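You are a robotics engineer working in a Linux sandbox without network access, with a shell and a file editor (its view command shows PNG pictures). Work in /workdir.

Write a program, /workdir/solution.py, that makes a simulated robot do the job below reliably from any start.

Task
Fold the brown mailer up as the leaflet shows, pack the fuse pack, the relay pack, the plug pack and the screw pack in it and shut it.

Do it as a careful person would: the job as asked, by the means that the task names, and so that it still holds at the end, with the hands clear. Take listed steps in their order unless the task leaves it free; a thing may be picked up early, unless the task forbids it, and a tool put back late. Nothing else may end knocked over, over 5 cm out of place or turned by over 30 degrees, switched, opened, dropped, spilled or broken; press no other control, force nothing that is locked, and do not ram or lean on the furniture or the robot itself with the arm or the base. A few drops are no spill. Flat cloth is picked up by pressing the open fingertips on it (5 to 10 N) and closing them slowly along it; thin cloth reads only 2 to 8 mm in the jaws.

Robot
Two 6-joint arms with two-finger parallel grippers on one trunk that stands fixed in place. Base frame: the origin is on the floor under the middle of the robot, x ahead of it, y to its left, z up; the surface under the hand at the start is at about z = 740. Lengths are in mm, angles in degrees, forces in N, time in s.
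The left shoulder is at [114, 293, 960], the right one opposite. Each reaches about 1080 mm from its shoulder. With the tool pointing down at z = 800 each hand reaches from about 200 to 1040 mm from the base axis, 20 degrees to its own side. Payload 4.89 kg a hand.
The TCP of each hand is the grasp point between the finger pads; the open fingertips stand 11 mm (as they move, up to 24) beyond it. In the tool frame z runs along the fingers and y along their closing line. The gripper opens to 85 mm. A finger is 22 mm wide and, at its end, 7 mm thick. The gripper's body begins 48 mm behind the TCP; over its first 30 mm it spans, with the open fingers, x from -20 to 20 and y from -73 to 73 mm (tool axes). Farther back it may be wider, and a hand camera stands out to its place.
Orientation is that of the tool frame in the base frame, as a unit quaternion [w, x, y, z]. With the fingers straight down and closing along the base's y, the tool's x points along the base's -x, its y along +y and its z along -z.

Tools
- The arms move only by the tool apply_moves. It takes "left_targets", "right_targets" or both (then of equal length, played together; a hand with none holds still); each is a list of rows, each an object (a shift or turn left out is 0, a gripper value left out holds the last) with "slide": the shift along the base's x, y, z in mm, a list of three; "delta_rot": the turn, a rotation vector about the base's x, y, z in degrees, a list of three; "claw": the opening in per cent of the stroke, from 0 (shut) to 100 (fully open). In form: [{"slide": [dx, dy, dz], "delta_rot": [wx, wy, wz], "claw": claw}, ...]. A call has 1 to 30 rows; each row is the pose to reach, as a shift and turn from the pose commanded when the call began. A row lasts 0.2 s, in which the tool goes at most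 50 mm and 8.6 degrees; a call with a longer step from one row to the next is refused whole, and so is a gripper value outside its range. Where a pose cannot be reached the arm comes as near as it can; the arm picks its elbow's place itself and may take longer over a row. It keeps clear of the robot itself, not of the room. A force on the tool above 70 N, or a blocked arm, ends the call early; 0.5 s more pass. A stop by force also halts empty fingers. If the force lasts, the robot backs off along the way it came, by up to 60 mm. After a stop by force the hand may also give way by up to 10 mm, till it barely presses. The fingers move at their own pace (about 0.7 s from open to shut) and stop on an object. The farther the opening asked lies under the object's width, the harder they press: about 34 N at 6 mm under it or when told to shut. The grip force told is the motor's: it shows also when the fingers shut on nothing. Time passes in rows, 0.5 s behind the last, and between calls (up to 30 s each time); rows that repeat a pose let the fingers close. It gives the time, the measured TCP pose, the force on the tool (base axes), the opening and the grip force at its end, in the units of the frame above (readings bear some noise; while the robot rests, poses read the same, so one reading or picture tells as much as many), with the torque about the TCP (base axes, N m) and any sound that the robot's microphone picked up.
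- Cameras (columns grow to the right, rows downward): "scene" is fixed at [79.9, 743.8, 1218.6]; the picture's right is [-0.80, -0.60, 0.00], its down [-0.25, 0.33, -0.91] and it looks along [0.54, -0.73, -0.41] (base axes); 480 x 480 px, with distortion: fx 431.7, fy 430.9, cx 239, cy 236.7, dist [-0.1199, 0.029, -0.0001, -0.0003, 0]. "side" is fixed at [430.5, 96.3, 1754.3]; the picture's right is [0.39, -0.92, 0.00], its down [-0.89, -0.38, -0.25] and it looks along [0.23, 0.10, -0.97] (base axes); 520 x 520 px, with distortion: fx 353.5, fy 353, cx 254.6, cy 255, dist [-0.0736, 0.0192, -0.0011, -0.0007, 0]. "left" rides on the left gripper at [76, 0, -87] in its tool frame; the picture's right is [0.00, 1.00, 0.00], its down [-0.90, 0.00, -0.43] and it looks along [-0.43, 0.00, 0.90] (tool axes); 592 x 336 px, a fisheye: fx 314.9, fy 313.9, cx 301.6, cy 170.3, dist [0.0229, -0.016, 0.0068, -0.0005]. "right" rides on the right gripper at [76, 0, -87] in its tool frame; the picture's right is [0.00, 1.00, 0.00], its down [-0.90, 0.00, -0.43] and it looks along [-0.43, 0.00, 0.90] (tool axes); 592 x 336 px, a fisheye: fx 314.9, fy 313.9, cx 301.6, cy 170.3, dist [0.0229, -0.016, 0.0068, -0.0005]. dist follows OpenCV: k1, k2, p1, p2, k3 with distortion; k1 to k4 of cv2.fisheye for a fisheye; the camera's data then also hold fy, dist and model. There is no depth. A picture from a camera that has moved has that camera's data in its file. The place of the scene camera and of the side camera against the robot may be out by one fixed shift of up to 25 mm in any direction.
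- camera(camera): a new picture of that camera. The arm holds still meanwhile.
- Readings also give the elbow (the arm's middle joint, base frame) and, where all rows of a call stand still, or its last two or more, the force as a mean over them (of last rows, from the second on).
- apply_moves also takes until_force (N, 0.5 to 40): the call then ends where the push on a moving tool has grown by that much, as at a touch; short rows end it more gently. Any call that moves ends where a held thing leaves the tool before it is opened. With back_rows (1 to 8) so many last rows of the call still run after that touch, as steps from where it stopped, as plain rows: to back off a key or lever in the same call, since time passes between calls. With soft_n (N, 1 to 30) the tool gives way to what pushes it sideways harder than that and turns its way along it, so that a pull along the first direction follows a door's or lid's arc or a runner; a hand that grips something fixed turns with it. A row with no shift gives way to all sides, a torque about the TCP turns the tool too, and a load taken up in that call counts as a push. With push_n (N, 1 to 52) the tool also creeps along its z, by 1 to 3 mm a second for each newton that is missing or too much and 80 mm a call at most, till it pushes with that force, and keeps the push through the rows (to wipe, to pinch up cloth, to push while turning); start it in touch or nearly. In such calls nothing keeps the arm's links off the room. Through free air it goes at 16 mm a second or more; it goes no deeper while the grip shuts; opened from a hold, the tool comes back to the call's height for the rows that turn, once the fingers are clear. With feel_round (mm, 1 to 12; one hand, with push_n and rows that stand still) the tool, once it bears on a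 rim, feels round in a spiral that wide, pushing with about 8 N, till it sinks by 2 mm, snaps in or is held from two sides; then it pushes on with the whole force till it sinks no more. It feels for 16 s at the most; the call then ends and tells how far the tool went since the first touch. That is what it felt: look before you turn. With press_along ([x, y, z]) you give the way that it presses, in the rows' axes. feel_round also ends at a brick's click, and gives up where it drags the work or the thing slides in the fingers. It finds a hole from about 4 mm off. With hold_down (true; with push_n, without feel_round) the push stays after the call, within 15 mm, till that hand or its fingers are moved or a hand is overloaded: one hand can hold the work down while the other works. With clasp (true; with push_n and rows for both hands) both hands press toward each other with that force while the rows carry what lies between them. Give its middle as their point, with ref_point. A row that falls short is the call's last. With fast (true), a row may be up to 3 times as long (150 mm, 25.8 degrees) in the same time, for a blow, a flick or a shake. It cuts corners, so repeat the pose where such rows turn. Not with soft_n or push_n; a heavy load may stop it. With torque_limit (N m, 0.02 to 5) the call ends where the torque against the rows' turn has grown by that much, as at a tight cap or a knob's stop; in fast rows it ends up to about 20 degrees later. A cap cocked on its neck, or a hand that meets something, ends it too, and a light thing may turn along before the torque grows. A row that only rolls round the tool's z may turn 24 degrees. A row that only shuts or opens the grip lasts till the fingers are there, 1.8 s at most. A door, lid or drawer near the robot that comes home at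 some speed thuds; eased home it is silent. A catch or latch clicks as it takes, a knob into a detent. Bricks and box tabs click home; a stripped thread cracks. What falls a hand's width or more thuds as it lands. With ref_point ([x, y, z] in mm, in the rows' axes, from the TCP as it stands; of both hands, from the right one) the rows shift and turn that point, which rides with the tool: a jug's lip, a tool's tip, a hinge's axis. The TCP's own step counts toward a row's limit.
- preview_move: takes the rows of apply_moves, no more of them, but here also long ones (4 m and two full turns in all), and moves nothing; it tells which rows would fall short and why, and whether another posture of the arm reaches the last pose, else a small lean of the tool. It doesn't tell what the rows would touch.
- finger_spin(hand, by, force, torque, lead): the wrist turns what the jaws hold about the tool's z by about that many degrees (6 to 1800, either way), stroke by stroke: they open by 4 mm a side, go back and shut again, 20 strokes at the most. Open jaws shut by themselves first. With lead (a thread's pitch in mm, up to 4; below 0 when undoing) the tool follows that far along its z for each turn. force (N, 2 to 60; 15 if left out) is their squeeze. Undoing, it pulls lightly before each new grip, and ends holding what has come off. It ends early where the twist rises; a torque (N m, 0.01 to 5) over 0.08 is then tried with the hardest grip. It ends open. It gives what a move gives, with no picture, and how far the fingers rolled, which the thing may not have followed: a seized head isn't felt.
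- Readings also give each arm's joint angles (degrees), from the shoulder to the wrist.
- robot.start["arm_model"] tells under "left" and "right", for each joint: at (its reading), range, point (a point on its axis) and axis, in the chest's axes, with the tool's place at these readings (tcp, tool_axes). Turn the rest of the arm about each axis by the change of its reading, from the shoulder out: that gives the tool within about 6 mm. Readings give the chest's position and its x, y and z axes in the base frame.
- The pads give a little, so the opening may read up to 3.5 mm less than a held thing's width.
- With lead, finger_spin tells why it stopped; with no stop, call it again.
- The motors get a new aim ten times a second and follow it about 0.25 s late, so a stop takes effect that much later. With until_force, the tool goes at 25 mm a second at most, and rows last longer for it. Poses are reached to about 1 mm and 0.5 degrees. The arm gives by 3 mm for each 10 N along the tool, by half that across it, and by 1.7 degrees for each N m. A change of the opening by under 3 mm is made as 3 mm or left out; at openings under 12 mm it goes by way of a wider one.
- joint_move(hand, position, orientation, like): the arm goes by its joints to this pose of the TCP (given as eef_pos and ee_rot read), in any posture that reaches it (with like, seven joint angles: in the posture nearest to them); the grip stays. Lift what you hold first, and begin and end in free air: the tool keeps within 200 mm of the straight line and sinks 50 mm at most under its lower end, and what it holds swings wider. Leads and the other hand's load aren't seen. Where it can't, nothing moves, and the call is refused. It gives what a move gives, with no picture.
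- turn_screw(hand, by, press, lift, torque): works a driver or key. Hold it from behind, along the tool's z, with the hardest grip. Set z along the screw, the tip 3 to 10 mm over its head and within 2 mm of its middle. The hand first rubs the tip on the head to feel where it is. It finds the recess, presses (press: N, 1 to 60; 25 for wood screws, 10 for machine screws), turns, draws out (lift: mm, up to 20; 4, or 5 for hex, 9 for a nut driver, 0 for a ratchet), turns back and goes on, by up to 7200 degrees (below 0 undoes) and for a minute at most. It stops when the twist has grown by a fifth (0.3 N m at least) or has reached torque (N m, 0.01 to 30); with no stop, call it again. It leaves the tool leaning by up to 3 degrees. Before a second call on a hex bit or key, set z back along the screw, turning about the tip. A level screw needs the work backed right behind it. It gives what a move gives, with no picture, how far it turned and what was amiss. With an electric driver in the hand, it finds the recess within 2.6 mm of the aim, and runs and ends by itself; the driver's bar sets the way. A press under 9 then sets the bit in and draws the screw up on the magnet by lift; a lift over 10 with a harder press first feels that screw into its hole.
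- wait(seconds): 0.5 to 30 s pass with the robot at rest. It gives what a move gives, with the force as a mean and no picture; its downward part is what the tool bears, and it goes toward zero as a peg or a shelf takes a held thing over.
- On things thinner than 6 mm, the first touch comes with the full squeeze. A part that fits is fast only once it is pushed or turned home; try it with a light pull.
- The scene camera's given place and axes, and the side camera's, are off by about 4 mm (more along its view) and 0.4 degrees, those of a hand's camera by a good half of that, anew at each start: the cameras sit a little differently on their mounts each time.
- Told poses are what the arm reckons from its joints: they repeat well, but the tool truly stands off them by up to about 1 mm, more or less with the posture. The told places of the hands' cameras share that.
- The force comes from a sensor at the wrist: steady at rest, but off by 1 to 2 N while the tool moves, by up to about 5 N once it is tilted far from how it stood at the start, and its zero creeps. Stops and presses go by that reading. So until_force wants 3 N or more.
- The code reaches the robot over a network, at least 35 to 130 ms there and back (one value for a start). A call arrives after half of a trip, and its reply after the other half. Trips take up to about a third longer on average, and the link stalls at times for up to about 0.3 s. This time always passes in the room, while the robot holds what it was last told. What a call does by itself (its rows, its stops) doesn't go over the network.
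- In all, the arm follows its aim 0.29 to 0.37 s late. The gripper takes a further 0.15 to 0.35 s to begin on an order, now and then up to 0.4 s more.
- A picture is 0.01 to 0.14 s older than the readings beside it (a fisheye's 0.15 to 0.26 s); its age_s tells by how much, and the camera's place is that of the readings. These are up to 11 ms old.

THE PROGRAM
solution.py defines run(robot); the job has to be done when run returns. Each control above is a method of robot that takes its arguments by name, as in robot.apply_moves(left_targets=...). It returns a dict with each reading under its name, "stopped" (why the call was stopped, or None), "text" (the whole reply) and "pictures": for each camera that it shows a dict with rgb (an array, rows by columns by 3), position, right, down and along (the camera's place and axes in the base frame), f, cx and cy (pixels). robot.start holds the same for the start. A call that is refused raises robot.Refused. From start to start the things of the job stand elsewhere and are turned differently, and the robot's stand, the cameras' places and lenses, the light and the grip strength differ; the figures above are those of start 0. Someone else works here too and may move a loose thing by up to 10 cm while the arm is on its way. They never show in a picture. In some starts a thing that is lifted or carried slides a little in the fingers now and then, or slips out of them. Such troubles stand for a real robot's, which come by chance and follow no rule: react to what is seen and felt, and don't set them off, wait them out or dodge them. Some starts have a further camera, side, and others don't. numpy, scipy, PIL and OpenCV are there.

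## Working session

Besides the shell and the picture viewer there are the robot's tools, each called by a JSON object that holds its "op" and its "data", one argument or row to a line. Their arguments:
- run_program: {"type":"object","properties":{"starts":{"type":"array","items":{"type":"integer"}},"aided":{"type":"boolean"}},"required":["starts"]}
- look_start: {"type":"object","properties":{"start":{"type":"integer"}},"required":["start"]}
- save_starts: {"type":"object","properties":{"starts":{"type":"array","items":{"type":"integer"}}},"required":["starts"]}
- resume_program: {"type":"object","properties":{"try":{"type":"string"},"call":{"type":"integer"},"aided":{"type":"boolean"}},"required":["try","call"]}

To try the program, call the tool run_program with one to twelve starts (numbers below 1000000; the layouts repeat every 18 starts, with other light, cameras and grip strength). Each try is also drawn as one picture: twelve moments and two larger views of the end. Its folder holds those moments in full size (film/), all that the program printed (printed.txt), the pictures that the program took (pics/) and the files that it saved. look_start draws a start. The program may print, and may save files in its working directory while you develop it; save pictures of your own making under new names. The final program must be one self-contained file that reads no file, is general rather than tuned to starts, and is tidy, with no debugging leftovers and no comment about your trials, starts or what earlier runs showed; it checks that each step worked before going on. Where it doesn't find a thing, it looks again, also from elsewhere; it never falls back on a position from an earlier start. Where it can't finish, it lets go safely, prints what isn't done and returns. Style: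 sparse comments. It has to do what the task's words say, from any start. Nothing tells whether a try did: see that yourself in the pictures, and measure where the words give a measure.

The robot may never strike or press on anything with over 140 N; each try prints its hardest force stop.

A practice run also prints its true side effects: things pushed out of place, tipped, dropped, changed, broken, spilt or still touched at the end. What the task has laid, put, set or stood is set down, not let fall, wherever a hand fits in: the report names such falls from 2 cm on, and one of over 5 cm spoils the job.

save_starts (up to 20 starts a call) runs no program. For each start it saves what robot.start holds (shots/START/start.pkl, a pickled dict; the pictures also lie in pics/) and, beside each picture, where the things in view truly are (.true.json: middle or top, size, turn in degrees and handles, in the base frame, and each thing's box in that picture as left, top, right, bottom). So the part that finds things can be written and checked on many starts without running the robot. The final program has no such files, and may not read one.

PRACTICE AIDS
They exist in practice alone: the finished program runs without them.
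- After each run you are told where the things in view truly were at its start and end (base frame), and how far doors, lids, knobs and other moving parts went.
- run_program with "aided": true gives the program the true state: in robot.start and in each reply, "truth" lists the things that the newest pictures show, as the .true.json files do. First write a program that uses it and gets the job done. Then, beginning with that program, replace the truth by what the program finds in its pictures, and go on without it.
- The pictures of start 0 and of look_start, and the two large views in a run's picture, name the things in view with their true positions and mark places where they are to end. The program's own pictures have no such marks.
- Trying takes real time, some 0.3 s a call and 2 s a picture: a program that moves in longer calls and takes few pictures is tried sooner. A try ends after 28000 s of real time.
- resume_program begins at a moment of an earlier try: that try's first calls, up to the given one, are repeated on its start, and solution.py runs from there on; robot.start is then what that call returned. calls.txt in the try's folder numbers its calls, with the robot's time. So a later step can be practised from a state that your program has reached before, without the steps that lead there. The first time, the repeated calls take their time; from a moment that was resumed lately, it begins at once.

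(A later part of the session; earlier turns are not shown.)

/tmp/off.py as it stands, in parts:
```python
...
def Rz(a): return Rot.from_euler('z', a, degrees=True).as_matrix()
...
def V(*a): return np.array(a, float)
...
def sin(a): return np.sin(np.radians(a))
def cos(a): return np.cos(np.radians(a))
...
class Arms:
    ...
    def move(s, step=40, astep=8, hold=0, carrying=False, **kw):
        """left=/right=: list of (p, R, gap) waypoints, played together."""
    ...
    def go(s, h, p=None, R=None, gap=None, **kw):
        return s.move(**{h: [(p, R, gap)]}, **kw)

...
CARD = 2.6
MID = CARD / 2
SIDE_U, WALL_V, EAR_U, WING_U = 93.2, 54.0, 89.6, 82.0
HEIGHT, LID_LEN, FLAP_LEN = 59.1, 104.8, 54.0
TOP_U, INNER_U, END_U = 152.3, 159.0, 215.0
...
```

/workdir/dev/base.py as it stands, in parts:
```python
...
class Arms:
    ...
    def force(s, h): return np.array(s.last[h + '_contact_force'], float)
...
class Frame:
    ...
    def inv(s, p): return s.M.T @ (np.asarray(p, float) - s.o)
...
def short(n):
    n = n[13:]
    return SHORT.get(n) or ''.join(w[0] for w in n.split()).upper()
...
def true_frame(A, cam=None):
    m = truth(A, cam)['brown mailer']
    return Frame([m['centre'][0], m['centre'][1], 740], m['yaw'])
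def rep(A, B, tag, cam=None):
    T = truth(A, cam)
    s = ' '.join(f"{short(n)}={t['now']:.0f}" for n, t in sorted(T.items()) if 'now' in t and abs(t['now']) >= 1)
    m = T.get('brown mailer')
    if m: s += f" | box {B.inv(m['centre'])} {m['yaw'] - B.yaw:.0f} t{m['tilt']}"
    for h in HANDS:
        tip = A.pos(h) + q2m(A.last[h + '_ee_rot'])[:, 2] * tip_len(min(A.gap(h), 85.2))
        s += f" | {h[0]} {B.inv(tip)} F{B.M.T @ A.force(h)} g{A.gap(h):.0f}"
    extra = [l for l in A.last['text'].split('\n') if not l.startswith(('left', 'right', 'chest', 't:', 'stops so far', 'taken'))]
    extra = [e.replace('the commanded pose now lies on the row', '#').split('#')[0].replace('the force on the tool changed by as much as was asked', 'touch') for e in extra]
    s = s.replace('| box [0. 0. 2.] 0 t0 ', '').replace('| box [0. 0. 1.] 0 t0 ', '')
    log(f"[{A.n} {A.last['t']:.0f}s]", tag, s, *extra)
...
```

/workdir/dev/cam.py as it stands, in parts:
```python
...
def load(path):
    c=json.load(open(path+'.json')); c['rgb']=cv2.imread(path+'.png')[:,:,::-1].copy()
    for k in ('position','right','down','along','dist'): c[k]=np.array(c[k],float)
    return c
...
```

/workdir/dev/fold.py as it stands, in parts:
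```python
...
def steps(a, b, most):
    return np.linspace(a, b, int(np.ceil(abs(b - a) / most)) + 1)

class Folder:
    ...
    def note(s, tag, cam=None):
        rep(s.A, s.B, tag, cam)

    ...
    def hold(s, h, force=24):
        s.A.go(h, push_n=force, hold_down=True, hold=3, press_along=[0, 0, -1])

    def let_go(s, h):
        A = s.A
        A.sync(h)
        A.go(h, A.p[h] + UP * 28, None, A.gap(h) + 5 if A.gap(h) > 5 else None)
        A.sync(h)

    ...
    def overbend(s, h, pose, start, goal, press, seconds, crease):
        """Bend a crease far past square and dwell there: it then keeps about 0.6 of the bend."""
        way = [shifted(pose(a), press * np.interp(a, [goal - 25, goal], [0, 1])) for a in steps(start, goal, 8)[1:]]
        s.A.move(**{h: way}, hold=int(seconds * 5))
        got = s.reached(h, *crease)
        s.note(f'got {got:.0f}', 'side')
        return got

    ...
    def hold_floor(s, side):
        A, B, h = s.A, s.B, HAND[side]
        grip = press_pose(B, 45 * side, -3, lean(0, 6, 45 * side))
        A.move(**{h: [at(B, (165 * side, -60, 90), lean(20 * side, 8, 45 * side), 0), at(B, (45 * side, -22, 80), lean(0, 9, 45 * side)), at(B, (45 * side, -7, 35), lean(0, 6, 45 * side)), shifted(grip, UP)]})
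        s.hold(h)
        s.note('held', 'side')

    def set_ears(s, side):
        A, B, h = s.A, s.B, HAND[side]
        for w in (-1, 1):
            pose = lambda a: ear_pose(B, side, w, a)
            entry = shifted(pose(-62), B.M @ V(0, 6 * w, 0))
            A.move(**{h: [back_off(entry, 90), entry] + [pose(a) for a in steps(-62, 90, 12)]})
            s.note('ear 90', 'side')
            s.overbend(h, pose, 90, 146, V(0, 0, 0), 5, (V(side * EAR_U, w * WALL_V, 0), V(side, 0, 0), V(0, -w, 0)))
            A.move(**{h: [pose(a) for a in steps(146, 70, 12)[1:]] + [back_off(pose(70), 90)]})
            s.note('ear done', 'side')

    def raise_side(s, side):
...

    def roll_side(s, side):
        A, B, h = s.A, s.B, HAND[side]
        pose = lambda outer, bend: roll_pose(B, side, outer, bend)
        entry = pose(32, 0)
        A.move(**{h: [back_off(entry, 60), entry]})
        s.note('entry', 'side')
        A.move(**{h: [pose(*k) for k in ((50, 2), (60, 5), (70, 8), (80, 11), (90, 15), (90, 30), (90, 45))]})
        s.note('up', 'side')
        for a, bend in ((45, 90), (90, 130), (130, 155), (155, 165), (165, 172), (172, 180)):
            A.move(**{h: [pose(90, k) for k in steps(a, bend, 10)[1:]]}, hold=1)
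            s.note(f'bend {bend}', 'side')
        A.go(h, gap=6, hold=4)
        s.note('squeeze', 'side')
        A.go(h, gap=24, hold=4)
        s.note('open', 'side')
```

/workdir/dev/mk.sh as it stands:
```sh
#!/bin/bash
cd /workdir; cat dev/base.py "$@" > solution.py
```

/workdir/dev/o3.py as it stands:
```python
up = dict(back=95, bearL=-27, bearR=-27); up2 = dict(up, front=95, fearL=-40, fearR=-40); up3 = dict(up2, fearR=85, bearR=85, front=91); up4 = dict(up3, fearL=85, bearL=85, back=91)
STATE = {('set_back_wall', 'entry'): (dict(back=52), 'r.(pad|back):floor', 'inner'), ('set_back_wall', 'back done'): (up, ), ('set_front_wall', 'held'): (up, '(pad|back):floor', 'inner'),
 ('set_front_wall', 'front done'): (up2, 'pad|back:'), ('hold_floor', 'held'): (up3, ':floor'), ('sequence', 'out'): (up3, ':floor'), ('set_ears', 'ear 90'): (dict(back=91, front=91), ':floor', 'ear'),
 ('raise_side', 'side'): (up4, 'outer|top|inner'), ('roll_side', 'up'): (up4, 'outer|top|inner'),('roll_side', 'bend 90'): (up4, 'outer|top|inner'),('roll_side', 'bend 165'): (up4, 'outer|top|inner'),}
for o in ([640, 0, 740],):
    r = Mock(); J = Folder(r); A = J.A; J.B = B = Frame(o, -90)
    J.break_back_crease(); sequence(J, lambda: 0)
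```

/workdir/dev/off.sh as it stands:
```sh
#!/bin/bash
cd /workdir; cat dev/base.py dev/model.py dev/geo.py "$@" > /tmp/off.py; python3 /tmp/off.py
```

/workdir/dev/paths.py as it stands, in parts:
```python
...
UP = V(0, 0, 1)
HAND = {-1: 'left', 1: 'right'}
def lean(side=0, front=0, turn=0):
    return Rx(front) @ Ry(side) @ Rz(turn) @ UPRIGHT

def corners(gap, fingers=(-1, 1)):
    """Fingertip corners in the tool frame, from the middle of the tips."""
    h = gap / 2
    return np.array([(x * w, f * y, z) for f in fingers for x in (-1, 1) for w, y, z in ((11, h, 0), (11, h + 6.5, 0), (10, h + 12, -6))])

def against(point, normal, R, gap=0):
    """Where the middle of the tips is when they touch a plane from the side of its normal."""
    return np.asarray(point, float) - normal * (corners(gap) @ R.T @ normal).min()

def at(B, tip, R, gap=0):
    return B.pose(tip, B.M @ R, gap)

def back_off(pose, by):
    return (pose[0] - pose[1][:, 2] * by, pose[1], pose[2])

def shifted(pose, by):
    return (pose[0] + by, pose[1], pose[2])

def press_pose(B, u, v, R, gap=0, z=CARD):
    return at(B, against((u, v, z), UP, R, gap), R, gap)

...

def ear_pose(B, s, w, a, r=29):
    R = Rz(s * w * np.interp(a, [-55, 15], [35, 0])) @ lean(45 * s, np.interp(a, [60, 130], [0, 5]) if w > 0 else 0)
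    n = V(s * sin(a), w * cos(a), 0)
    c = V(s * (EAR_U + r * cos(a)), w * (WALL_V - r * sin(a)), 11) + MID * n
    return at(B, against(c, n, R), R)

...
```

```bash
cd /workdir; python3 - <<'E'
s=open('dev/paths.py').read()
i=s.index('def ear_pose'); 
s=s[:i]+'''def ear_pose(B, s, w, a, hinge=EAR_U, r=31, z=24, front=18):
    R = Rz(s * w * np.interp(a, [-55, 15], [35, 0])) @ lean(58 * s, np.interp(a, [40, 100], [0, front]) if w > 0 else 0)
    n = V(s * sin(a), w * cos(a), 0)
    c = V(s * (hinge + r * cos(a)), w * (WALL_V - r * sin(a)), z) + MID * n
    return at(B, against(c, n, R), R)

def roll_pose(B, s, outer, bend, gap=50, v=-16):
    """The inner finger on the side's last panel, the outer finger behind the outer wall."""
    way = lambda a: V(s * cos(a), 0, sin(a))
    a = outer + bend
    r = np.interp(bend, [140, 160, 180], [42, 36, 31])
    n = V(s * sin(a), 0, -cos(a))
    c = V(s * SIDE_U, v, MID) + HEIGHT * way(outer) + (INNER_U - TOP_U) * way(outer + bend / 2) + r * way(a) + MID * n
    tilt = np.interp(a, [40, 100, 180, 235], [58, 30, 18, 0])
    R = lean(s * tilt)
    k = corners(0, (s,)) @ R.T
    k = k[k @ n < (k @ n).min() + 1.5].mean(0)
    pad = c - k
    pad += n * ((c - pad) @ n - (corners(0, (s,)) @ R.T @ n).min())
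    if bend > 90: gap = min(gap, (SIDE_U + MID + .7 - s * pad[0]) / cos(tilt))
    return at(B, pad - s * R[:, 1] * gap / 2, R, gap)

def lid_frame(lid):
    """Along the lid from its crease, and out of its outer face."""
    return V(0, -sin(lid), cos(lid)), V(0, cos(lid), sin(lid))

LID_HINGE = V(0, WALL_V, MID + HEIGHT)

def flap_pinch_pose(B, s, flap, gap, depth=30, u=0):
    hinge = LID_HINGE + V(u, 0, LID_LEN)
    return at(B, hinge + lid_frame(flap)[0] * (FLAP_LEN - depth), lean(0, flap, 90 * s), gap)

def corner_pose(B, s, lid, flap, tilt=None, gap=None, a=34, u=0):
    """One fingertip on the lid, the other on the flap, both from outside."""
    along, out = lid_frame(lid)
    hinge = LID_HINGE + V(u, 0, 0) + along * LID_LEN
    back = hinge - along * a + out * MID
    along, out = lid_frame(lid + flap)
    front = hinge + along * a + out * MID
    if tilt is None: tilt = lid + flap / 2 - 90
    if gap is None: gap = np.linalg.norm(front - back)
    return at(B, back + lid_frame(tilt + 90)[0] * gap / 2, lean(0, tilt, 90 * s), gap)
'''
open('dev/paths.py','w').write(s)
s=open('dev/fold.py').read()
i=s.index('    def roll_side')
s=s[:i]+'''    def roll_side(s, side):
        A, B, h = s.A, s.B, HAND[side]
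        pose = lambda *k: roll_pose(B, side, *k)
        entry = pose(32, 0, 0)
        A.move(**{h: [back_off(entry, 60), entry]})
        s.note('entry', 'side')
        A.move(**{h: [pose(*k, 0) for k in ((50, 2), (60, 5), (70, 8), (80, 11), (90, 15), (90, 30), (90, 42))]})
        s.note('up', 'side')
        A.move(**{h: [pose(90, 42 + gap / 5, gap) for gap in steps(0, 50, 9)[1:]]}, hold=2)
        s.note('opened', 'side')
        for a, bend in ((52, 130), (130, 155), (155, 165), (165, 172), (172, 180)):
            A.move(**{h: [pose(90, k) for k in steps(a, bend, 10)[1:]]}, hold=1)
            s.note(f'bend {bend}', 'side')
        A.go(h, gap=5, hold=2)
        s.note('squeeze', 'side')

    def seat_side(s, side):
        A, B, h = s.A, s.B, HAND[side]
        over = lambda z, gap: at(B, (side * 89.5, -16, z), lean(0, 3), gap)
        A.move(**{h: [over(30, 24)] * 3 + [over(74, 24)] + [over(74, 0)] * 3 + [over(65, 0)]})
        s.note('over', 'side')
        s.hold(h, 22)
        s.note('seated', 'side')

    def hold_wall(s, side, force=30):
        A, B, h = s.A, s.B, HAND[side]
        grip = press_pose(B, side * 94, -22, lean(25 * side), z=HEIGHT + CARD)
        A.move(**{h: [shifted(grip, UP * 20 + B.M[:, 0] * side * 10), shifted(grip, UP * 2)]})
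        s.hold(h, force)
        s.note('held', 'side')

    def set_wing(s, side):
        A, B, h = s.A, s.B, HAND[side]
        pose = lambda a: ear_pose(B, side, 1, a, WING_U, 38, 112, 6)
        entry = pose(-25)
        A.move(**{h: [at(B, (side * 175, -20, 130), lean(50 * side)), back_off(entry, 45), entry] + [pose(a) for a in steps(-25, 90, 12)]})
        s.note('wing 90', 'side')
        s.overbend(h, pose, 90, 160, V(0, 0, 0), 8, (V(side * WING_U, WALL_V, 0), V(side, 0, 0), V(0, -1, 0)))
        A.move(**{h: [pose(a) for a in steps(160, 76, 12)[1:]] + [back_off(pose(76), 50)]})
        s.note('wing done', 'side')

    def break_flap(s, side):
        A, B, h = s.A, s.B, HAND[side]
        pose = lambda flap, gap, depth=30: flap_pinch_pose(B, side, flap, gap, depth, 20 * side)
        A.move(**{h: [at(B, (side * 150, 0, 225), lean(20 * side, 0, 45 * side), 30), pose(0, 30, -20), pose(0, 30)]})
        A.go(h, gap=0)
        s.note('pinched', 'side')
        A.move(**{h: [pose(f, 0) for f in steps(0, 85, 8)[1:]]}, hold=15)
        s.note('bent', 'side')
        A.move(**{h: [pose(f, 0) for f in steps(85, 50, 8)[1:]]})
        A.go(h, gap=30)
        A.move(**{h: [pose(50, 30, -15)]})
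        s.note('flap done', 'side')

    def shut_lid(s, side):
        A, B, h = s.A, s.B, HAND[side]
        pose = lambda *k, **kw: corner_pose(B, side, *k, u=10 * side, **kw)
        entry = pose(-4, 45, gap=74, tilt=-50)
        A.move(**{h: [at(B, (10 * side, 25, 235), lean(0, 0, 90 * side), 74), back_off(entry, 30), entry]})
        s.note('entry', 'side')
        A.move(**{h: [pose(0, f) for f in steps(70, 112, 7)]}, hold=2)
        s.note('flap', 'side')
        for a, b in ((0, 25), (25, 50), (50, 65)):
            A.move(**{h: [pose(t, 112) for t in steps(a, b, 6)[1:]]}, hold=1)
            s.note(f'lid {b}', 'side')
        A.move(**{h: [pose(65 + 3 * k, 112, 31 - 8 * k, 41 + 25 * k) for k in steps(0, 1, .2)[1:]]}, hold=1)
        s.note('opened', 'side')
        A.move(**{h: [pose(t, 112, 23 - (t - 68) * .7, 66) for t in steps(68, 91, 4)[1:]]}, hold=10)
        s.note('down', 'side')
'''
open('dev/fold.py','w').write(s)
E
cat > dev/seq.py <<'E'
def sequence(J, frame, first=0, last=99):
    A = J.A
    def out():
        B = J.B
        J.let_go('left')
        A.move(left=[at(B, (-120, 0, 50), lean(-45, 10), 0), at(B, (-180, -70, 80), lean(-40), 0)]); J.note('out')
    def out2():
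        B = J.B
        J.let_go('right')
        A.move(right=[at(B, (45, -22, 80), lean(0, 9, 45), 0), at(B, (165, -60, 90), lean(20, 8, 45), 0)]); J.note('out')
    def off(h):
        J.let_go(h); J.note('off')
    todo = [J.set_back_wall, J.set_front_wall, lambda: J.set_ears(1), lambda: J.hold_floor(1), out, lambda: J.set_ears(-1), lambda: J.raise_side(-1), lambda: J.roll_side(-1),
            lambda: J.seat_side(-1), out2, lambda: J.raise_side(1), lambda: J.roll_side(1), lambda: J.seat_side(1),
            lambda: off('right'), lambda: J.set_wing(1), lambda: J.hold_wall(1), lambda: off('left'), lambda: J.set_wing(-1), lambda: J.break_flap(-1), lambda: J.shut_lid(-1)]
    for f in todo[first:last]: f(); frame()
E
python3 - <<'E'
s=open('/workdir/dev/o3.py').read()
s=s.replace("for o in (","""box = dict(back=89, front=89, **{k + x: 90 for k in ('fear', 'bear', 'outer', 'top', 'inner') for x in 'LR'}); box2 = dict(box, wingL=95, wingR=95)
STATE.update({('out', 'out'): (up3, ':floor'), ('out2', 'out'): (up4, ':floor'), ('seat_side', 'over'): (box, 'pad|back:'), ('hold_wall', 'held'): (dict(box, wingR=92), 'pad|back:'), ('set_wing', 'wing 90'): (box, '(pad|back):(wing|top|outer|inner)'), ('set_wing', 'wing done'): (dict(box, wingL=160, wingR=160), '(pad|back):(wing|top|outer|inner)'),
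 ('break_flap', 'pinched'): (box2, 'pad:flap'), ('break_flap', 'bent'): (box2, 'flap'), ('shut_lid', 'entry'): (dict(box2, flap=50),), ('shut_lid', 'lid 65'): (dict(box2, flap=112, lid=50), ':lid|:flap'), ('shut_lid', 'down'): (dict(box2, flap=90, lid=90), ':lid|:flap')})
for o in (""")
open('/workdir/dev/o3.py','w').write(s)
E
time dev/off.sh dev/paths.py dev/fold.py dev/seq.py dev/mock.py dev/o3.py | tail -n +22 | grep -v "scoop\|bend 1[5-7]" | cut -c1-230; python3 -c "
import pickle; print(pickle.load(open('shots/0/start.pkl','rb'))['arm_model']['left']['range'])"
```

```text
112s overbend got 146: el 108/112<113 q5 167..167/150..155 q6 45..45/32..32 q7 3..3/-6..-2 aa 383 gg 143 low 90  
114s set_ears ear done: el 108/112<115 q5 167..167/128..153 q6 45..45/32..34 q7 3..3/-24..-3 aa 387 gg 147 low 90  
120s set_ears ear 90: el 108/38<110 q5 167..167/60..167 q6 45..45/31..48 q7 3..3/-56..-6 aa 406 gg 164 low 87  l.back:outerL=4
127s overbend got 146: el 108/109<111 q5 167..167/172..175 q6 45..45/31..32 q7 3..3/-6..-2 aa 381 gg 138 low 81  
130s set_ears ear done: el 108/108<111 q5 167..167/137..175 q6 45..45/31..32 q7 3..3/-24..-3 aa 386 gg 143 low 83  
135s hold_floor held: el 108/95<120 q5 167..167/137..149 q6 45..45/37..94 q7 3..3/-41..-21 aa 188 gg 83 low 110  r.link:front=4 l.back:outerL=4 r.link:lid=4 r.link:wingR=5 r.plug:lid=5 r.plug:flap=6
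138s out out: el 109/95<121 q5 138..164/141..141 q6 45..50/92..92 q7 -10..3/-22..-22 aa 183 gg 81 low 138  r.link:front=4 r.link:lid=4 r.link:wingR=5 r.plug:lid=5 l.link:wingL=7 l.plug:wingL=8
143s set_ears ear 90: el 113/95<149 q5 147..230/141..141 q6 32..47/92..92 q7 -13..55/-22..-22 aa 237 gg 103 low 39  r.link:front=4
151s overbend got 146: el 112/95<113 q5 150..155/141..141 q6 32..32/92..92 q7 -6..-2/-22..-22 aa 215 gg 78 low 90  
153s set_ears ear done: el 112/95<115 q5 128..153/141..141 q6 32..34/92..92 q7 -24..-3/-22..-22 aa 219 gg 82 low 90  
159s set_ears ear 90: el 38/95<110 q5 60..167/141..141 q6 31..48/92..92 q7 -56..-6/-22..-22 aa 239 gg 119 low 87  r.link:front=4
166s overbend got 146: el 109/95<111 q5 172..175/141..141 q6 31..32/92..92 q7 -6..-2/-22..-22 aa 216 gg 90 low 81  
169s set_ears ear done: el 108/95<111 q5 137..175/141..141 q6 31..32/92..92 q7 -24..-3/-22..-22 aa 220 gg 93 low 83  
189s raise_side side: el 102/95<113 q5 140..157/141..141 q6 92..94/92..92 q7 -79..-69/-22..-22 aa 79 gg 59 low 167  r.pad:floor=1 r.link:front=4 r.back:floor=7
191s raise_side eased: el 105/95<112 q5 142..150/141..141 q6 92..94/92..92 q7 -79..-71/-22..-22 aa 101 gg 81 low 167  
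195s roll_side entry: el 105/95<113 q5 117..145/141..141 q6 34..89/92..92 q7 -75..-23/-22..-22 aa 191 gg 999 low 110  
197s roll_side up: el 103/95<113 q5 134..138/141..141 q6 39..65/92..92 q7 -15..11/-22..-22 aa 117 gg 55 low 154  r.pad:floor=1 r.link:front=4 r.back:floor=7
199s roll_side opened: el 103/95<104 q5 137..138/141..141 q6 65..67/92..92 q7 10..11/-22..-22 aa 119 gg 52 low 167  
202s roll_side bend 130: el 97/95<103 q5 135..139/141..141 q6 68..85/92..92 q7 11..18/-22..-22 aa 52 gg 23 low 167  
207s roll_side bend 180: el 96/95<96 q5 133..133/141..141 q6 90..90/92..92 q7 18..18/-22..-22 aa 50 gg 29 low 167  
208s roll_side squeeze: el 96/95<96 q5 133..133/141..141 q6 90..90/92..92 q7 18..18/-22..-22 aa 50 gg 30 low 167  
210s seat_side over: el 97/95<99 q5 132..137/141..141 q6 91..91/92..92 q7 19..19/-22..-22 aa 49 gg 26 low 167  r.link:innerR=5 r.link:front=5 r.link:topR=5
212s seat_side seated: el 98/95<98 q5 133..133/141..141 q6 91..91/92..92 q7 19..19/-22..-22 aa 49 gg 32 low 167  
215s out2 out: el 98/94<120 q5 133..133/138..149 q6 91..91/71..94 q7 19..19/-41..-21 aa 49 gg 29 low 195  l.pad:fearL=8
234s raise_side side: el 98/102<113 q5 133..133/140..157 q6 91..91/92..94 q7 19..19/-79..-69 aa 122 gg 107 low 175  l.pad:fearL=8
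236s raise_side eased: el 98/105<112 q5 133..133/142..150 q6 91..91/92..94 q7 19..19/-79..-71 aa 144 gg 123 low 225  
239s roll_side entry: el 98/105<113 q5 133..133/117..145 q6 91..91/34..89 q7 19..19/-75..-23 aa 236 gg 999 low 110  
242s roll_side up: el 98/103<113 q5 133..133/134..138 q6 91..91/39..65 q7 19..19/-15..11 aa 161 gg 86 low 154  l.pad:fearL=8
244s roll_side opened: el 98/103<104 q5 133..133/137..138 q6 91..91/65..67 q7 19..19/10..11 aa 163 gg 84 low 224  
246s roll_side bend 130: el 98/97<103 q5 133..133/135..139 q6 91..91/68..85 q7 19..19/11..18 aa 98 gg 48 low 196  
251s roll_side bend 180: el 98/96<98 q5 133..133/133..133 q6 91..91/90..90 q7 19..19/18..18 aa 94 gg 63 low 193  
252s roll_side squeeze: el 98/96<98 q5 133..133/133..133 q6 91..91/90..90 q7 19..19/18..18 aa 94 gg 64 low 193  
255s seat_side over: el 98/97<99 q5 133..133/132..137 q6 91..91/91..91 q7 19..19/19..19 aa 93 gg 54 low 193  
256s seat_side seated: el 98/98<98 q5 133..133/133..133 q6 91..91/91..91 q7 19..19/19..19 aa 93 gg 55 low 228  
257s off off: el 98/97<98 q5 133..133/129..129 q6 91..91/91..91 q7 19..19/19..19 aa 93 gg 62 low 228  
263s set_wing wing 90: el 98/70<112 q5 133..133/82..144 q6 91..91/32..84 q7 19..19/-42..15 aa 131 gg 86 low 178  l.pad:fearL=8
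274s overbend got 160: el 98/105<109 q5 133..133/146..151 q6 91..91/32..32 q7 19..19/-4..2 aa 236 gg 85 low 178  
277s set_wing wing done: el 98/106<109 q5 133..133/129..150 q6 91..91/32..32 q7 19..19/-15..1 aa 241 gg 89 low 178  l.pad:fearL=8
280s hold_wall held: el 98/107<109 q5 133..133/134..140 q6 91..91/39..65 q7 19..19/-9..9 aa 185 gg 116 low 210  
281s off off: el 97/107<107 q5 129..129/140..140 q6 91..91/65..65 q7 19..19/9..9 aa 189 gg 102 low 210  
286s set_wing wing 90: el 70/107<112 q5 82..144/140..140 q6 32..84/65..65 q7 -42..15/9..9 aa 226 gg 126 low 178  
298s overbend got 160: el 105/107<109 q5 146..151/140..140 q6 32..32/65..65 q7 -4..2/9..9 aa 324 gg 132 low 178  
300s set_wing wing done: el 106/107<109 q5 129..150/140..140 q6 32..32/65..65 q7 -15..1/9..9 aa 329 gg 137 low 178  
305s break_flap pinched: el 63/107<107 q5 99..125/140..140 q6 37..90/65..65 q7 -68..-19/9..9 aa 168 gg 95 low 210  r.pad:topR=5 r.pad:outerR=5
311s break_flap bent: el 76/107<108 q5 117..242/140..140 q6 93..124/65..65 q7 -87..-66/9..9 aa 145 gg 53 low 28  r.pad:topR=5 r.pad:outerR=5
315s break_flap flap done: el 105/107<110 q5 182..232/140..140 q6 113..123/65..65 q7 -82..-68/9..9 aa 147 gg 53 low 66  
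318s shut_lid entry: el -150/107<107 q5 -48..170/140..140 q6 75..111/65..65 q7 -78..-65/9..9 aa 159 gg 78 low -204 ERR 40 l.pad:flap=0 l.back:flap=0 l.pad:lid=3 r.pad:topR=5 r.pad:outerR=5
321s shut_lid flap: el -90/107<107 q5 -21..66/140..140 q6 75..79/65..65 q7 -79..-74/9..9 aa 161 gg 77 low -69 ERR 40 
323s shut_lid lid 25: el -71/107<107 q5 27..28/140..140 q6 81..87/65..65 q7 -72..-67/9..9 aa 128 gg 64 low 27  
325s shut_lid lid 50: el -98/107<107 q5 30..41/140..140 q6 88..97/65..65 q7 -66..-63/9..9 aa 115 gg 40 low -81  
326s shut_lid lid 65: el -108/107<107 q5 45..55/140..140 q6 100..106/65..65 q7 -63..-62/9..9 aa 121 gg 37 low -146  r.link:wingR=3 r.pad:topR=5 r.back:wingR=5 r.pad:outerR=5 r.pad:wingR=8
328s shut_lid opened: el -107/107<107 q5 47..53/140..140 q6 101..105/65..65 q7 -62..-62/9..9 aa 129 gg 41 low -143  
332s shut_lid down: el -105/107<107 q5 36..45/140..140 q6 93..100/65..65 q7 -63..-62/9..9 aa 112 gg 30 low -126  r.pad:topR=5 r.pad:outerR=5
[[-170.0, 170.0], [-95.0, 112.0], [0.0, 0.0], [2.0, 164.0], [-66.0, 273.0], [-170.0, 170.0], [-175.0, 175.0]]
real	0m18.123s
user	0m18.075s
sys	0m0.106s
```

```bash
cd /workdir; python3 - <<'E'
s=open('dev/paths.py').read()
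s=s.replace('''def ear_pose(B, s, w, a, hinge=EAR_U, r=31, z=24, front=18):
    R = Rz(s * w * np.interp(a, [-55, 15], [35, 0])) @ lean(58 * s, np.interp(a, [40, 100], [0, front]) if w > 0 else 0)
''','''def ear_pose(B, s, w, a, hinge, r, z, side, front):
    R = Rz(s * w * np.interp(a, [-55, 15], [35, 0])) @ lean(side * s, np.interp(a, [40, 100], [0, front]))
''')
i=s.index('def corner_pose')
s=s[:i]+'''def corner_pose(B, s, lid, flap, u=0, r=34):
    """One fingertip on the flap, the other on the lid, both from outside."""
    along, out = lid_frame(lid)
    hinge = LID_HINGE + V(u, 0, 0) + along * LID_LEN
    down, n = lid_frame(lid + flap)
    R = lean(0, np.interp(lid, [0, 65], [-12, 30]), 90 * s)
    pad = finger_on(hinge + down * r + n * MID, n, R, s)
    across = -s * R[:, 1]
    gap = ((hinge - pad) @ out + MID) / (across @ out) + np.interp(flap, [85, 110], [5, 0])
    return at(B, pad + across * gap / 2, R, gap)

def lid_pose(B, s, lid, gap, u=0, r=70):
    """The rear fingertip on the lid."""
    along, out = lid_frame(lid)
    R = lean(0, np.interp(lid, [65, 90], [30, 8]), 90 * s)
    pad = LID_HINGE + V(u, 0, 0) + along * r + out * MID
    return at(B, pad + s * R[:, 1] * gap / 2, R, gap)
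'''
s=s.replace('''def at(B, tip''','''def finger_on(point, normal, R, finger):
    """Where one finger's inner tip edge is when its nearest corners touch a plane at a point."""
    k = corners(0, (finger,)) @ R.T
    low = (k @ normal).min()
    near = k[k @ normal < low + 1.5].mean(0)
    return point - near + normal * (near @ normal - low)

def at(B, tip''')
s=s.replace('''    k = corners(0, (s,)) @ R.T
    k = k[k @ n < (k @ n).min() + 1.5].mean(0)
    pad = c - k
    pad += n * ((c - pad) @ n - (corners(0, (s,)) @ R.T @ n).min())
''','''    pad = finger_on(c, n, R, s)
''')
open('dev/paths.py','w').write(s)
s=open('dev/fold.py').read()
s=s.replace("pose = lambda a: ear_pose(B, side, w, a)","pose = lambda a: ear_pose(B, side, w, a, EAR_U, *((29, 11, 45, 0) if w < 0 else (31, 24, 58, 18)))")
s=s.replace("ear_pose(B, side, 1, a, WING_U, 38, 112, 6)","ear_pose(B, side, 1, a, WING_U, 38, 112, 58, 6)")
s=s.replace("steps(0, 85, 8)","steps(0, 78, 8)").replace("steps(85, 50, 8)","steps(78, 45, 8)").replace("pose(50, 30, -15)","pose(45, 30, -15)")
i=s.index('    def shut_lid')
s=s[:i]+'''    def shut_lid(s, side):
        A, B, h = s.A, s.B, HAND[side]
        u = 10 * side
        pose = lambda *k: corner_pose(B, side, *k, u)
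        entry = pose(0, 35)
        A.move(**{h: [at(B, (u, 0, 235), lean(0, 10, 90 * side), entry[2]), shifted(entry, UP * 25), entry]})
        s.note('entry', 'side')
        for a, b in ((35, 75), (75, 112)):
            A.move(**{h: [pose(0, f) for f in steps(a, b, 7)[1:]]}, hold=2)
            s.note(f'flap {b}', 'side')
        for a, b in ((0, 25), (25, 50), (50, 65)):
            A.move(**{h: [pose(t, 112) for t in steps(a, b, 6)[1:]]}, hold=1)
            s.note(f'lid {b}', 'side')
        A.move(**{h: [lid_pose(B, side, 65 + 3 * k, 41 + 25 * k, u) for k in steps(0, 1, .2)[1:]]}, hold=1)
        s.note('opened', 'side')
        A.move(**{h: [lid_pose(B, side, t, 66, u, np.interp(t, [68, 90], [70, 80])) for t in steps(68, 91, 4)[1:]]}, hold=10)
        s.note('down', 'side')
'''
open('dev/fold.py','w').write(s)
E
time dev/off.sh dev/paths.py dev/fold.py dev/seq.py dev/mock.py dev/o3.py | tail -n 14 | cut -c1-230; grep -n "camera" runs/028*/calls.txt | sed -n 16,26p | tr '\n' ' '
```

```text
286s set_wing wing 90: el 70/107<112 q5 82..144/140..140 q6 32..84/65..65 q7 -42..15/9..9 aa 226 gg 126 low 178  
297s overbend got 160: el 105/107<109 q5 146..151/140..140 q6 32..32/65..65 q7 -4..2/9..9 aa 324 gg 132 low 178  
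300s set_wing wing done: el 106/107<109 q5 129..150/140..140 q6 32..32/65..65 q7 -15..1/9..9 aa 329 gg 137 low 178  
305s break_flap pinched: el 63/107<107 q5 99..125/140..140 q6 37..90/65..65 q7 -68..-19/9..9 aa 168 gg 95 low 210  r.pad:topR=5 r.pad:outerR=5
311s break_flap bent: el 76/107<108 q5 117..232/140..140 q6 93..123/65..65 q7 -82..-66/9..9 aa 145 gg 57 low 66  r.pad:topR=5 r.pad:outerR=5
314s break_flap flap done: el 104/107<108 q5 173..221/140..140 q6 111..122/65..65 q7 -78..-67/9..9 aa 145 gg 56 low 104  
317s shut_lid entry: el 49/107<107 q5 83..161/140..140 q6 86..108/65..65 q7 -69..-64/9..9 aa 162 gg 90 low 210  r.pad:topR=5 r.pad:outerR=5 l.pad:flap=5 l.back:flap=8
319s shut_lid flap 75: el 53/107<107 q5 87..90/140..140 q6 86..86/65..65 q7 -69..-69/9..9 aa 162 gg 79 low 210  
321s shut_lid flap 112: el 57/107<107 q5 90..93/140..140 q6 86..86/65..65 q7 -69..-69/9..9 aa 152 gg 76 low 210  
323s shut_lid lid 25: el 65/107<107 q5 99..121/140..140 q6 87..92/65..65 q7 -68..-65/9..9 aa 123 gg 64 low 210  
325s shut_lid lid 50: el 88/107<107 q5 127..150/140..140 q6 93..100/65..65 q7 -65..-63/9..9 aa 119 gg 42 low 210  
327s shut_lid lid 65: el 103/107<107 q5 156..168/140..140 q6 101..105/65..65 q7 -63..-62/9..9 aa 124 gg 39 low 210  r.link:wingR=3 r.pad:topR=5 r.back:wingR=5 r.pad:outerR=5 r.pad:wingR=8
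329s shut_lid opened: el 107/107<108 q5 166..167/140..140 q6 104..105/65..65 q7 -62..-62/9..9 aa 133 gg 41 low 207  
332s shut_lid down: el 100/107<107 q5 141..161/140..140 q6 94..102/65..65 q7 -62..-62/9..9 aa 116 gg 37 low 210  r.pad:topR=5 r.pad:outerR=5
51:51 107.7 s camera 53:53 111.0 s camera 55:55 116.3 s camera 58:58 124.3 s camera 60:60 127.2 s camera 62:62 132.7 s camera 65:65 140.8 s camera 67:67 143.7 s camera 70:70 148.9 s camera 74:74 157.9 s camera 77:77 166.0 s camera 
real	0m17.348s
user	0m17.438s
sys	0m0.055s
```

```bash
cd /workdir; cat > dev/e3.py <<'E'
def run(robot):
    J = Folder(robot); A = J.A; J.B = true_frame(A, 'side')
    sequence(J, lambda: setattr(J, 'B', true_frame(A)), 2)
    for c in ('left', 'right'): robot.camera(camera=c)
E
python3 - <<'E'
s=open('/workdir/dev/base.py').read()
s=s.replace("""s = ' '.join(f"{short(n)}={t['now']:.0f}" for n, t in sorted(T.items()) if 'now' in t and abs(t['now']) >= 1)""",
"""s = ' '.join(f"{short(n)}={t['now']:.0f}" for n, t in sorted(T.items()) if 'now' in t and abs(t['now'] - SEEN.get(n, 0)) >= 1.5 and not SEEN.update({n: t['now']}))""")
s=s.replace("def rep(A","SEEN = {}\ndef rep(A")
s=s.replace("""        s += f" | {h[0]} {B.inv(tip)} F{B.M.T @ A.force(h)} g{A.gap(h):.0f}\"""","""        if np.abs(tip - SEEN.get(h, 0)).max() > 1.5: SEEN[h] = tip; s += f" | {h[0]} {B.inv(tip)} F{B.M.T @ A.force(h)} g{A.gap(h):.0f}\"""")
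open('/workdir/dev/base.py','w').write(s)
E
dev/mk.sh dev/model.py dev/paths.py dev/fold.py dev/seq.py dev/e3.py; grep -n SEEN solution.py | cut -c1-80
```

```text
97:SEEN = {}
100:    s = ' '.join(f"{short(n)}={t['now']:.0f}" for n, t in sorted(T.items()) 
105:        if np.abs(tip - SEEN.get(h, 0)).max() > 1.5: SEEN[h] = tip; s += f" 
```

{"op": "resume_program", "data": {
  "try": "028_start3",
  "call": 53,
  "aided": true
}}

```text
start 3: the program ran to its end; ended at 353 s after 135 calls; force stops 0; side effects: sk box lid is still touched; sk box flap is still touched; sk box right front ear is still touched; sk box right dust is still touched; picture: runs/031_start3/film.png
truly, at the start (base frame, mm): brown mailer middle [625.0, -15.0, 741.0], turned -94.0 degrees; fuse pack middle [843.0, 255.0, 748.0], turned -179.0 degrees; brown mailer inside top [629.0, -15.0, 743.0], turned -94.0 degrees; relay pack middle [616.0, 426.0, 748.0], turned -138.0 degrees; plug pack middle [555.0, -277.0, 748.0], turned 125.0 degrees; screw pack middle [650.0, -330.0, 748.0], turned -116.0 degrees; brown mailer right inner wall middle [613.0, -203.0, 741.0], turned to 0.0 degrees (shut 90.0, open 0.0); brown mailer right wall top middle [615.0, -170.0, 741.0], turned to 0.0 degrees (shut 90.0, open 0.0); brown mailer right back ear middle [700.0, -133.0, 741.0], turned to 0.0 degrees (shut 90.0, open 0.0); brown mailer right outer wall middle [617.0, -138.0, 741.0], turned to -0.0 degrees (shut 90.0, open 0.0); brown mailer left inner wall middle [637.0, 173.0, 741.0], turned to 0.0 degrees (shut 90.0, open 0.0); brown mailer right lid wing middle [784.0, -129.0, 741.0], turned to 0.0 degrees (shut 90.0, open 0.0); brown mailer left wall top middle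 [635.0, 141.0, 741.0], turned to 0.0 degrees (shut 90.0, open 0.0); brown mailer right front ear middle [536.0, -123.0, 741.0], turned to -0.0 degrees (shut 90.0, open 0.0); brown mailer left outer wall middle [633.0, 108.0, 741.0], turned to -0.0 degrees (shut 90.0, open 0.0); brown mailer left front ear middle [550.0, 104.0, 741.0], turned to -0.0 degrees (shut 90.0, open 0.0)
truly, at the end (base frame, mm): brown mailer middle [551.0, 2.0, 741.0], turned -80.0 degrees; fuse pack middle [843.0, 255.0, 748.0], turned -179.0 degrees; brown mailer inside top [555.0, 3.0, 743.0], turned -80.0 degrees; relay pack middle [616.0, 426.0, 748.0], turned -138.0 degrees; plug pack middle [555.0, -277.0, 748.0], turned 125.0 degrees; screw pack middle [650.0, -330.0, 748.0], turned -116.0 degrees; brown mailer tuck flap middle [557.0, 3.0, 887.0], turned to 101.7 degrees (shut 90.0, open 0.0); brown mailer right front ear middle [537.0, -103.0, 769.0], turned to 61.3 degrees (shut 90.0, open 0.0); brown mailer lid middle [594.0, 10.0, 850.0], turned to 23.1 degrees (shut 90.0, open 0.0); brown mailer right outer wall middle [573.0, -119.0, 742.0], turned to 0.1 degrees (shut 90.0, open 0.0); brown mailer right lid wing middle [589.0, -76.0, 844.0], turned to 85.6 degrees (shut 90.0, open 0.0); brown mailer right back ear middle [625.0, -100.0, 770.0], turned to 4.2 degrees (shut 90.0, open 0.0); brown mailer right wall top middle [578.0, -151.0, 742.0], turned to 10.1 degrees (shut 90.0, open 0.0); brown mailer front wall middle [499.0, -7.0, 771.0], turned to 92.6 degrees (shut 90.0, open 0.0); brown mailer left lid wing middle [576.0, 112.0, 851.0], turned to -0.9 degrees (shut 90.0, open 0.0); brown mailer right inner wall middle [584.0, -183.0, 747.0], turned to -1.1 degrees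 (shut 90.0, open 0.0)
truly, parts that move: brown mailer right inner wall turns from 90 (shut) to 0 (open) degrees: 0 at the start, -1.2 to 3.6 on the way, -1.1 at the end; brown mailer right wall top turns from 90 (shut) to 0 (open) degrees: 0 at the start, 0 to 10.1 on the way, 10.1 at the end; brown mailer right back ear turns from 90 (shut) to 0 (open) degrees: 0 at the start, -32.8 to 19.5 on the way, 4.2 at the end; brown mailer right outer wall turns from 90 (shut) to 0 (open) degrees: -0 at the start, -4.6 to 2.9 on the way, 0.1 at the end; brown mailer left inner wall turns from 90 (shut) to 0 (open) degrees: 0 at the start, 0 to 115.5 on the way, 64.5 at the end; brown mailer right lid wing turns from 90 (shut) to 0 (open) degrees: 0 at the start, 0 to 155.9 on the way, 85.6 at the end; brown mailer left wall top turns from 90 (shut) to 0 (open) degrees: 0 at the start, -0.8 to 66.6 on the way, 37.1 at the end; brown mailer right front ear turns from 90 (shut) to 0 (open) degrees: -0 at the start, -71.4 to 145.4 on the way, 61.3 at the end
```

```bash
cd /workdir; dev/L | cut -c1-200
```

```text
/workdir/runs/031_start3
[3 116s] ear 90 LBE=-42 LFE=-40 RBE=-33 RFE=87 | l [-74.5  27.3   6. ] F[ 4.7 -1.3 22.9] g0 | r [ 96.3 -24.8  10.4] F[ 1.2 -0.7  0.5] g0
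[6 124s] got 145 F=90 RFE=145 | r [ 73.4 -27.1  10.6] F[0.5 1.  0.5] g0
[8 127s] ear done B=98 | r [172.3 -30.5  74.1] F[0.4 0.7 0.1] g0
[10 133s] ear 90 LOW=2 RBE=20 RFE=85 ROW=-5 RWT=3 | box [ -8.3 -14.9   3. ] -10 t1 | l [-77.9  25.2   5.7] F[-7.7 -6.  22.9] g0 | r [97.9 23.8 25.2] F[7.4 4.5 2.3] g0
[13 141s] got 145 B=102 RBE=18 RLW=2 ROW=-2 | box [ -9.3 -18.8   2. ] -13 t0 | r [70.5 28.1 23.7] F[0.8 0.6 0.1] g0
[15 144s] ear done B=97 RBE=5 | box [ -9.3 -19.8   1. ] -13 t0 | l [-76.   26.    5.7] F[-1.3 -4.3 23.3] g0 | r [184.4  20.3  70.8] F[-0.2  0.6  0.4] g0
[18 149s] held F=88 ROW=0 | box [1.  0.2 1. ] 0 t0 | r [45.3 -3.3  2.6] F[ 5.6 -6.7 23.4] g0
[20 153s] out RWT=1 | box [-1.  -0.2  1. ] 0 t0 | l [-179.5  -68.9   79.9] F[1.4 0.2 0. ] g0
[22 158s] ear 90 F=90 LFE=88 | box [-0.2  1.   1. ] 0 t0 | l [-95.9 -24.3  11.3] F[ 0.8 -0.7 -0.6] g0
[25 166s] got 144 F=88 LFE=145 | box [-0.2  1.   1. ] 0 t0 | l [-72.8 -26.1  11.4] F[ 1.2  0.9 -0.8] g0
[27 169s] ear done  | box [-0.2  1.   1. ] 0 t0 | l [-171.9  -29.2   74.6] F[ 2.  -0.1 -0.6] g0
[29 174s] ear 90 B=92 LBE=85 LFE=85 LOW=-0 | box [ 1.2 -5.9  1. ] 5 t0 | l [-95.7  24.4  24.2] F[-2.1  0.4 -2. ] g0
[32 182s] got 147 B=82 LBE=146 | box [ 6.9 -3.6  1. ] 3 t0 | l [-70.1  29.   24.2] F[ 0.6 -1.8 -0.9] g0 | r [46.9 -1.1  2.7] F[ 8.5 -2.8 24.2] g0
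[34 185s] ear done  | box [ 6.9 -3.6  1. ] 3 t0 | l [-184.8   21.5   71.5] F[ 1.4 -0.4 -1.4] g0
[37 192s] table 0.3  | l [-237.3    2.1    0.3] F[1.  1.  0.1] g46 stopped in row 3 (left hand): touch; 
[38 194s] edge 2.2 11.3  | l [-232.6    2.1    0.7] F[-10.3   1.3   0.1] g46
[39 196s] scooped LIW=3 LOW=3 LWT=3 | box [-0.2  1.   1. ] 0 t0 | l [-231.4    0.6    6.1] F[-5.1 -2.  -0.1] g46
[41 203s] side LFE=87 LIW=8 LOW=71 LWT=9 | box [-0.2  1.   1. ] 0 t0 | l [-130.8    0.9  115.7] F[ 0.2  0.4 -0.3] g46
[43 205s] eased LIW=1 LWT=1 | box [-0.2  1.   1. ] 0 t0 | l [-233.1    1.    66.7] F[ 1.   0.9 -0.2] g46
[45 209s] entry LFE=85 LOW=36 | l [-186.7  -16.3   43.7] F[ 2.5 -0.5 -1.1] g0
[47 211s] up LFE=90 LIW=14 LOW=90 LWT=26 | l [-69.5 -15.6  95.9] F[-1.   0.8  0.1] g0
[49 214s] opened LBE=90 LWT=37 | l [-86.2 -16.   80.7] F[ 0.7 -0.7  1.7] g50
[51 216s] bend 130 LIW=62 LWT=65 | box [-1.  -0.2  1. ] 0 t0 | l [-74.7 -15.7  36.7] F[-0.5 -0.5  2.5] g41
[53 218s] bend 155 LIW=86 LWT=67 | box [-1.  -0.2  1. ] 0 t0 | l [-82.4 -15.6  29.5] F[-1.5  1.5  3.9] g26
[55 220s] bend 165 LIW=97 | box [-1.  -0.2  1. ] 0 t0 | l [-86.1 -15.7  28. ] F[-1.5 -0.1  1.6] g20
[57 222s] bend 172 LIW=106 LWT=65 | box [-1.  -0.2  1. ] 0 t0 | l [-88.1 -15.9  27.8] F[-2.3  0.3 -0.2] g14
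[59 223s] bend 180 LIW=114 | box [-1.  -0.2  1. ] 0 t0 | l [-90.6 -15.9  27.9] F[-1.7  1.1 -4.2] g10
[61 225s] squeeze  | box [-1.  -0.2  1. ] 0 t0
[63 228s] over LBE=85 LFE=85 LIW=77 LOW=50 LWT=41 | l [-89.3 -16.2  65.2] F[0.3 0.6 0.4] g0 | r [39.6 -0.2  2.5] F[ 3.5 -2.3 23.1] g0
[65 230s] seated LBE=87 | l [-88.5 -16.2  63.2] F[ 1.4 -5.7 21.4] g0
[67 233s] out LIW=79 | r [165.4 -59.8  90.3] F[-0.5 -0.5 -0.4] g0
[70 238s] table -0.3 LBE=92 | l [-87.9 -15.6  61.7] F[ 1.5 -4.  21. ] g0 | r [237.1   1.3  -0.3] F[ 0.5 -0.3  0. ] g46 stopped in row 3 (right hand): touch; 
[71 240s] edge 2.2 5.3  | r [231.4   1.5   0.3] F[ 5.8  0.1 -0.4] g46
[72 243s] scooped RIW=4 ROW=3 RWT=4 | box [-1.1  0.8  1. ] 0 t0 | r [229.4   1.1   6.1] F[ 4.7 -0.8  0.2] g46
[74 250s] side LBE=94 LFE=87 | box [-1.1  0.8  1. ] 0 t0 | r [128.8   0.3 115.4] F[ 0.2 -0.1 -0.7] g46
[76 251s] eased RIW=-1 RWT=10 | box [-1.1  0.8  1. ] 0 t0 | r [231.1   0.9  66.2] F[-0.2 -0.7 -0.6] g46
[78 256s] entry LIW=80 ROW=-0 | r [186.9 -15.8  43.9] F[0.6 0.7 0.8] g0
[80 258s] up  | r [ 69.4 -16.2  95.9] F[ 0.  -0.2  0. ] g0
[82 260s] opened  | r [ 86.9 -16.2  80.9] F[-0.  -0.4  0. ] g50
[84 263s] bend 130  | r [ 74.7 -16.3  35.8] F[ 0.3 -0.2 -0.2] g41
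[86 265s] bend 155  | r [ 82.2 -16.3  28.6] F[-0.1 -0.2 -0.2] g26
[88 267s] bend 165  | r [ 86.4 -15.9  27.8] F[-0.2 -0.4 -0.3] g19
[90 269s] bend 172  | r [ 88.  -15.9  28.3] F[ 0.  -0.1 -0.3] g14
[92 270s] bend 180  | r [ 90.3 -16.3  29.5] F[-0.2 -0.3 -0.1] g10
[94 272s] squeeze RFE=88 | box [0. 0. 1.] 0 t0
[96 275s] over RFE=85 | r [ 89.6 -16.2  65. ] F[-0.1 -0.4  0. ] g0
[98 277s] seated RFE=87 | box [ 1.1 -0.8  1. ] -1 t0 | r [ 88.6 -13.4  51.7] F[-0.5  6.2 12.8] g0
[99 278s] off RFE=84 | r [ 88.5 -14.   70.1] F[ 0.2 -0.5 -0.6] g0
[101 284s] wing 90 F=92 LBE=95 RLW=87 | box [ 1.7 -3.8  2. ] -3 t1 | r [ 87.7  16.3 112.6] F[2.5 1.6 1.2] g0
[104 295s] got 160 lid=-3 RLW=155 | box [ 1.5 -2.8  2. ] -2 t0 | r [ 50.5  29.8 111.6] F[ 0.9 -0.4  0.1] g0
[106 298s] wing done B=87 RLW=92 | box [ 1.5 -2.8  1. ] -2 t0 | r [141.2  17.1 138.3] F[-0.2  0.6  0. ] g0
[109 302s] held RFE=94 | r [ 94.  -21.6  46.1] F[ 0.5 -1.4  7.2] g0
[110 303s] off LIW=67 LWT=37 | l [-89.9 -18.3  78.5] F[ 0.3 -0.1  0. ] g0
[112 308s] wing 90 LIW=65 lid=1 RFE=117 RLW=98 | box [  6.2 -24.2   2. ] 14 t0 | l [-87.1  16.2 112.7] F[ 0.8  0.1 -1. ] g0 | r [ 94.2 -21.5  27.7] F[ 1.   0.  -0.1] g0
[115 321s] got 160 F=90 RFE=109 | box [ 26.9 -35.2   1. ] 7 t0 | l [-50.8  29.9 112.6] F[ 2.  -0.7 -1.2] g0
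[117 323s] wing done RFE=100 RLW=95 | box [ 25.2 -41.7   1. ] 10 t0 | l [-141.3   17.2  139.1] F[ 1.6 -0.7 -0.9] g0
[120 329s] pinched B=90 RFE=81 RLW=92 | box [-2.2  4.9  2. ] 2 t0 | l [-20.7  55.6 190.4] F[0.3 4.8 0.6] g3
[122 335s] bent B=88 lid=7 RFE=76 RLW=90 tuck=72 | box [-4.4 11.9  2. ] 1 t1 | l [-21.1  31.9 171.2] F[ 3.4  4.3 -2.3] g3
[126 340s] flap done B=92 lid=1 RFE=71 tuck=38 | box [-4.5 14.9  1. ] 2 t0 | l [-20.2   4.9 215.3] F[ 1.8  0.2 -1.9] g30
[128 342s] entry  | l [-10.6  52.3 188.2] F[0.3 0.8 0. ] g16
[130 345s] flap 75 lid=3 tuck=54 | box [-0. -1.  1.] 0 t0 | l [-10.2  42.2 173.5] F[-0.3  1.   3.8] g35
[132 348s] flap 112 lid=5 tuck=105 | box [-0. -1.  2.] 1 t0 | l [-10.2  37.9 153.6] F[-1.  -0.6  7.4] g34
[134 351s] lid 25 lid=14 RFE=63 tuck=108 | box [-0. -7.  2.] 6 t0 | l [-11.    9.4 144.9] F[-2.5 14.5 22. ] g41 | r [ 76.9 -12.1  25.9] F[ 4.  -9.3  0.2] g0
SHORT 135 left [11.4  2.5 27. ] [31.7, 24.1, 0.0, 109.8, 154.9, 101.5, -58.2]
```

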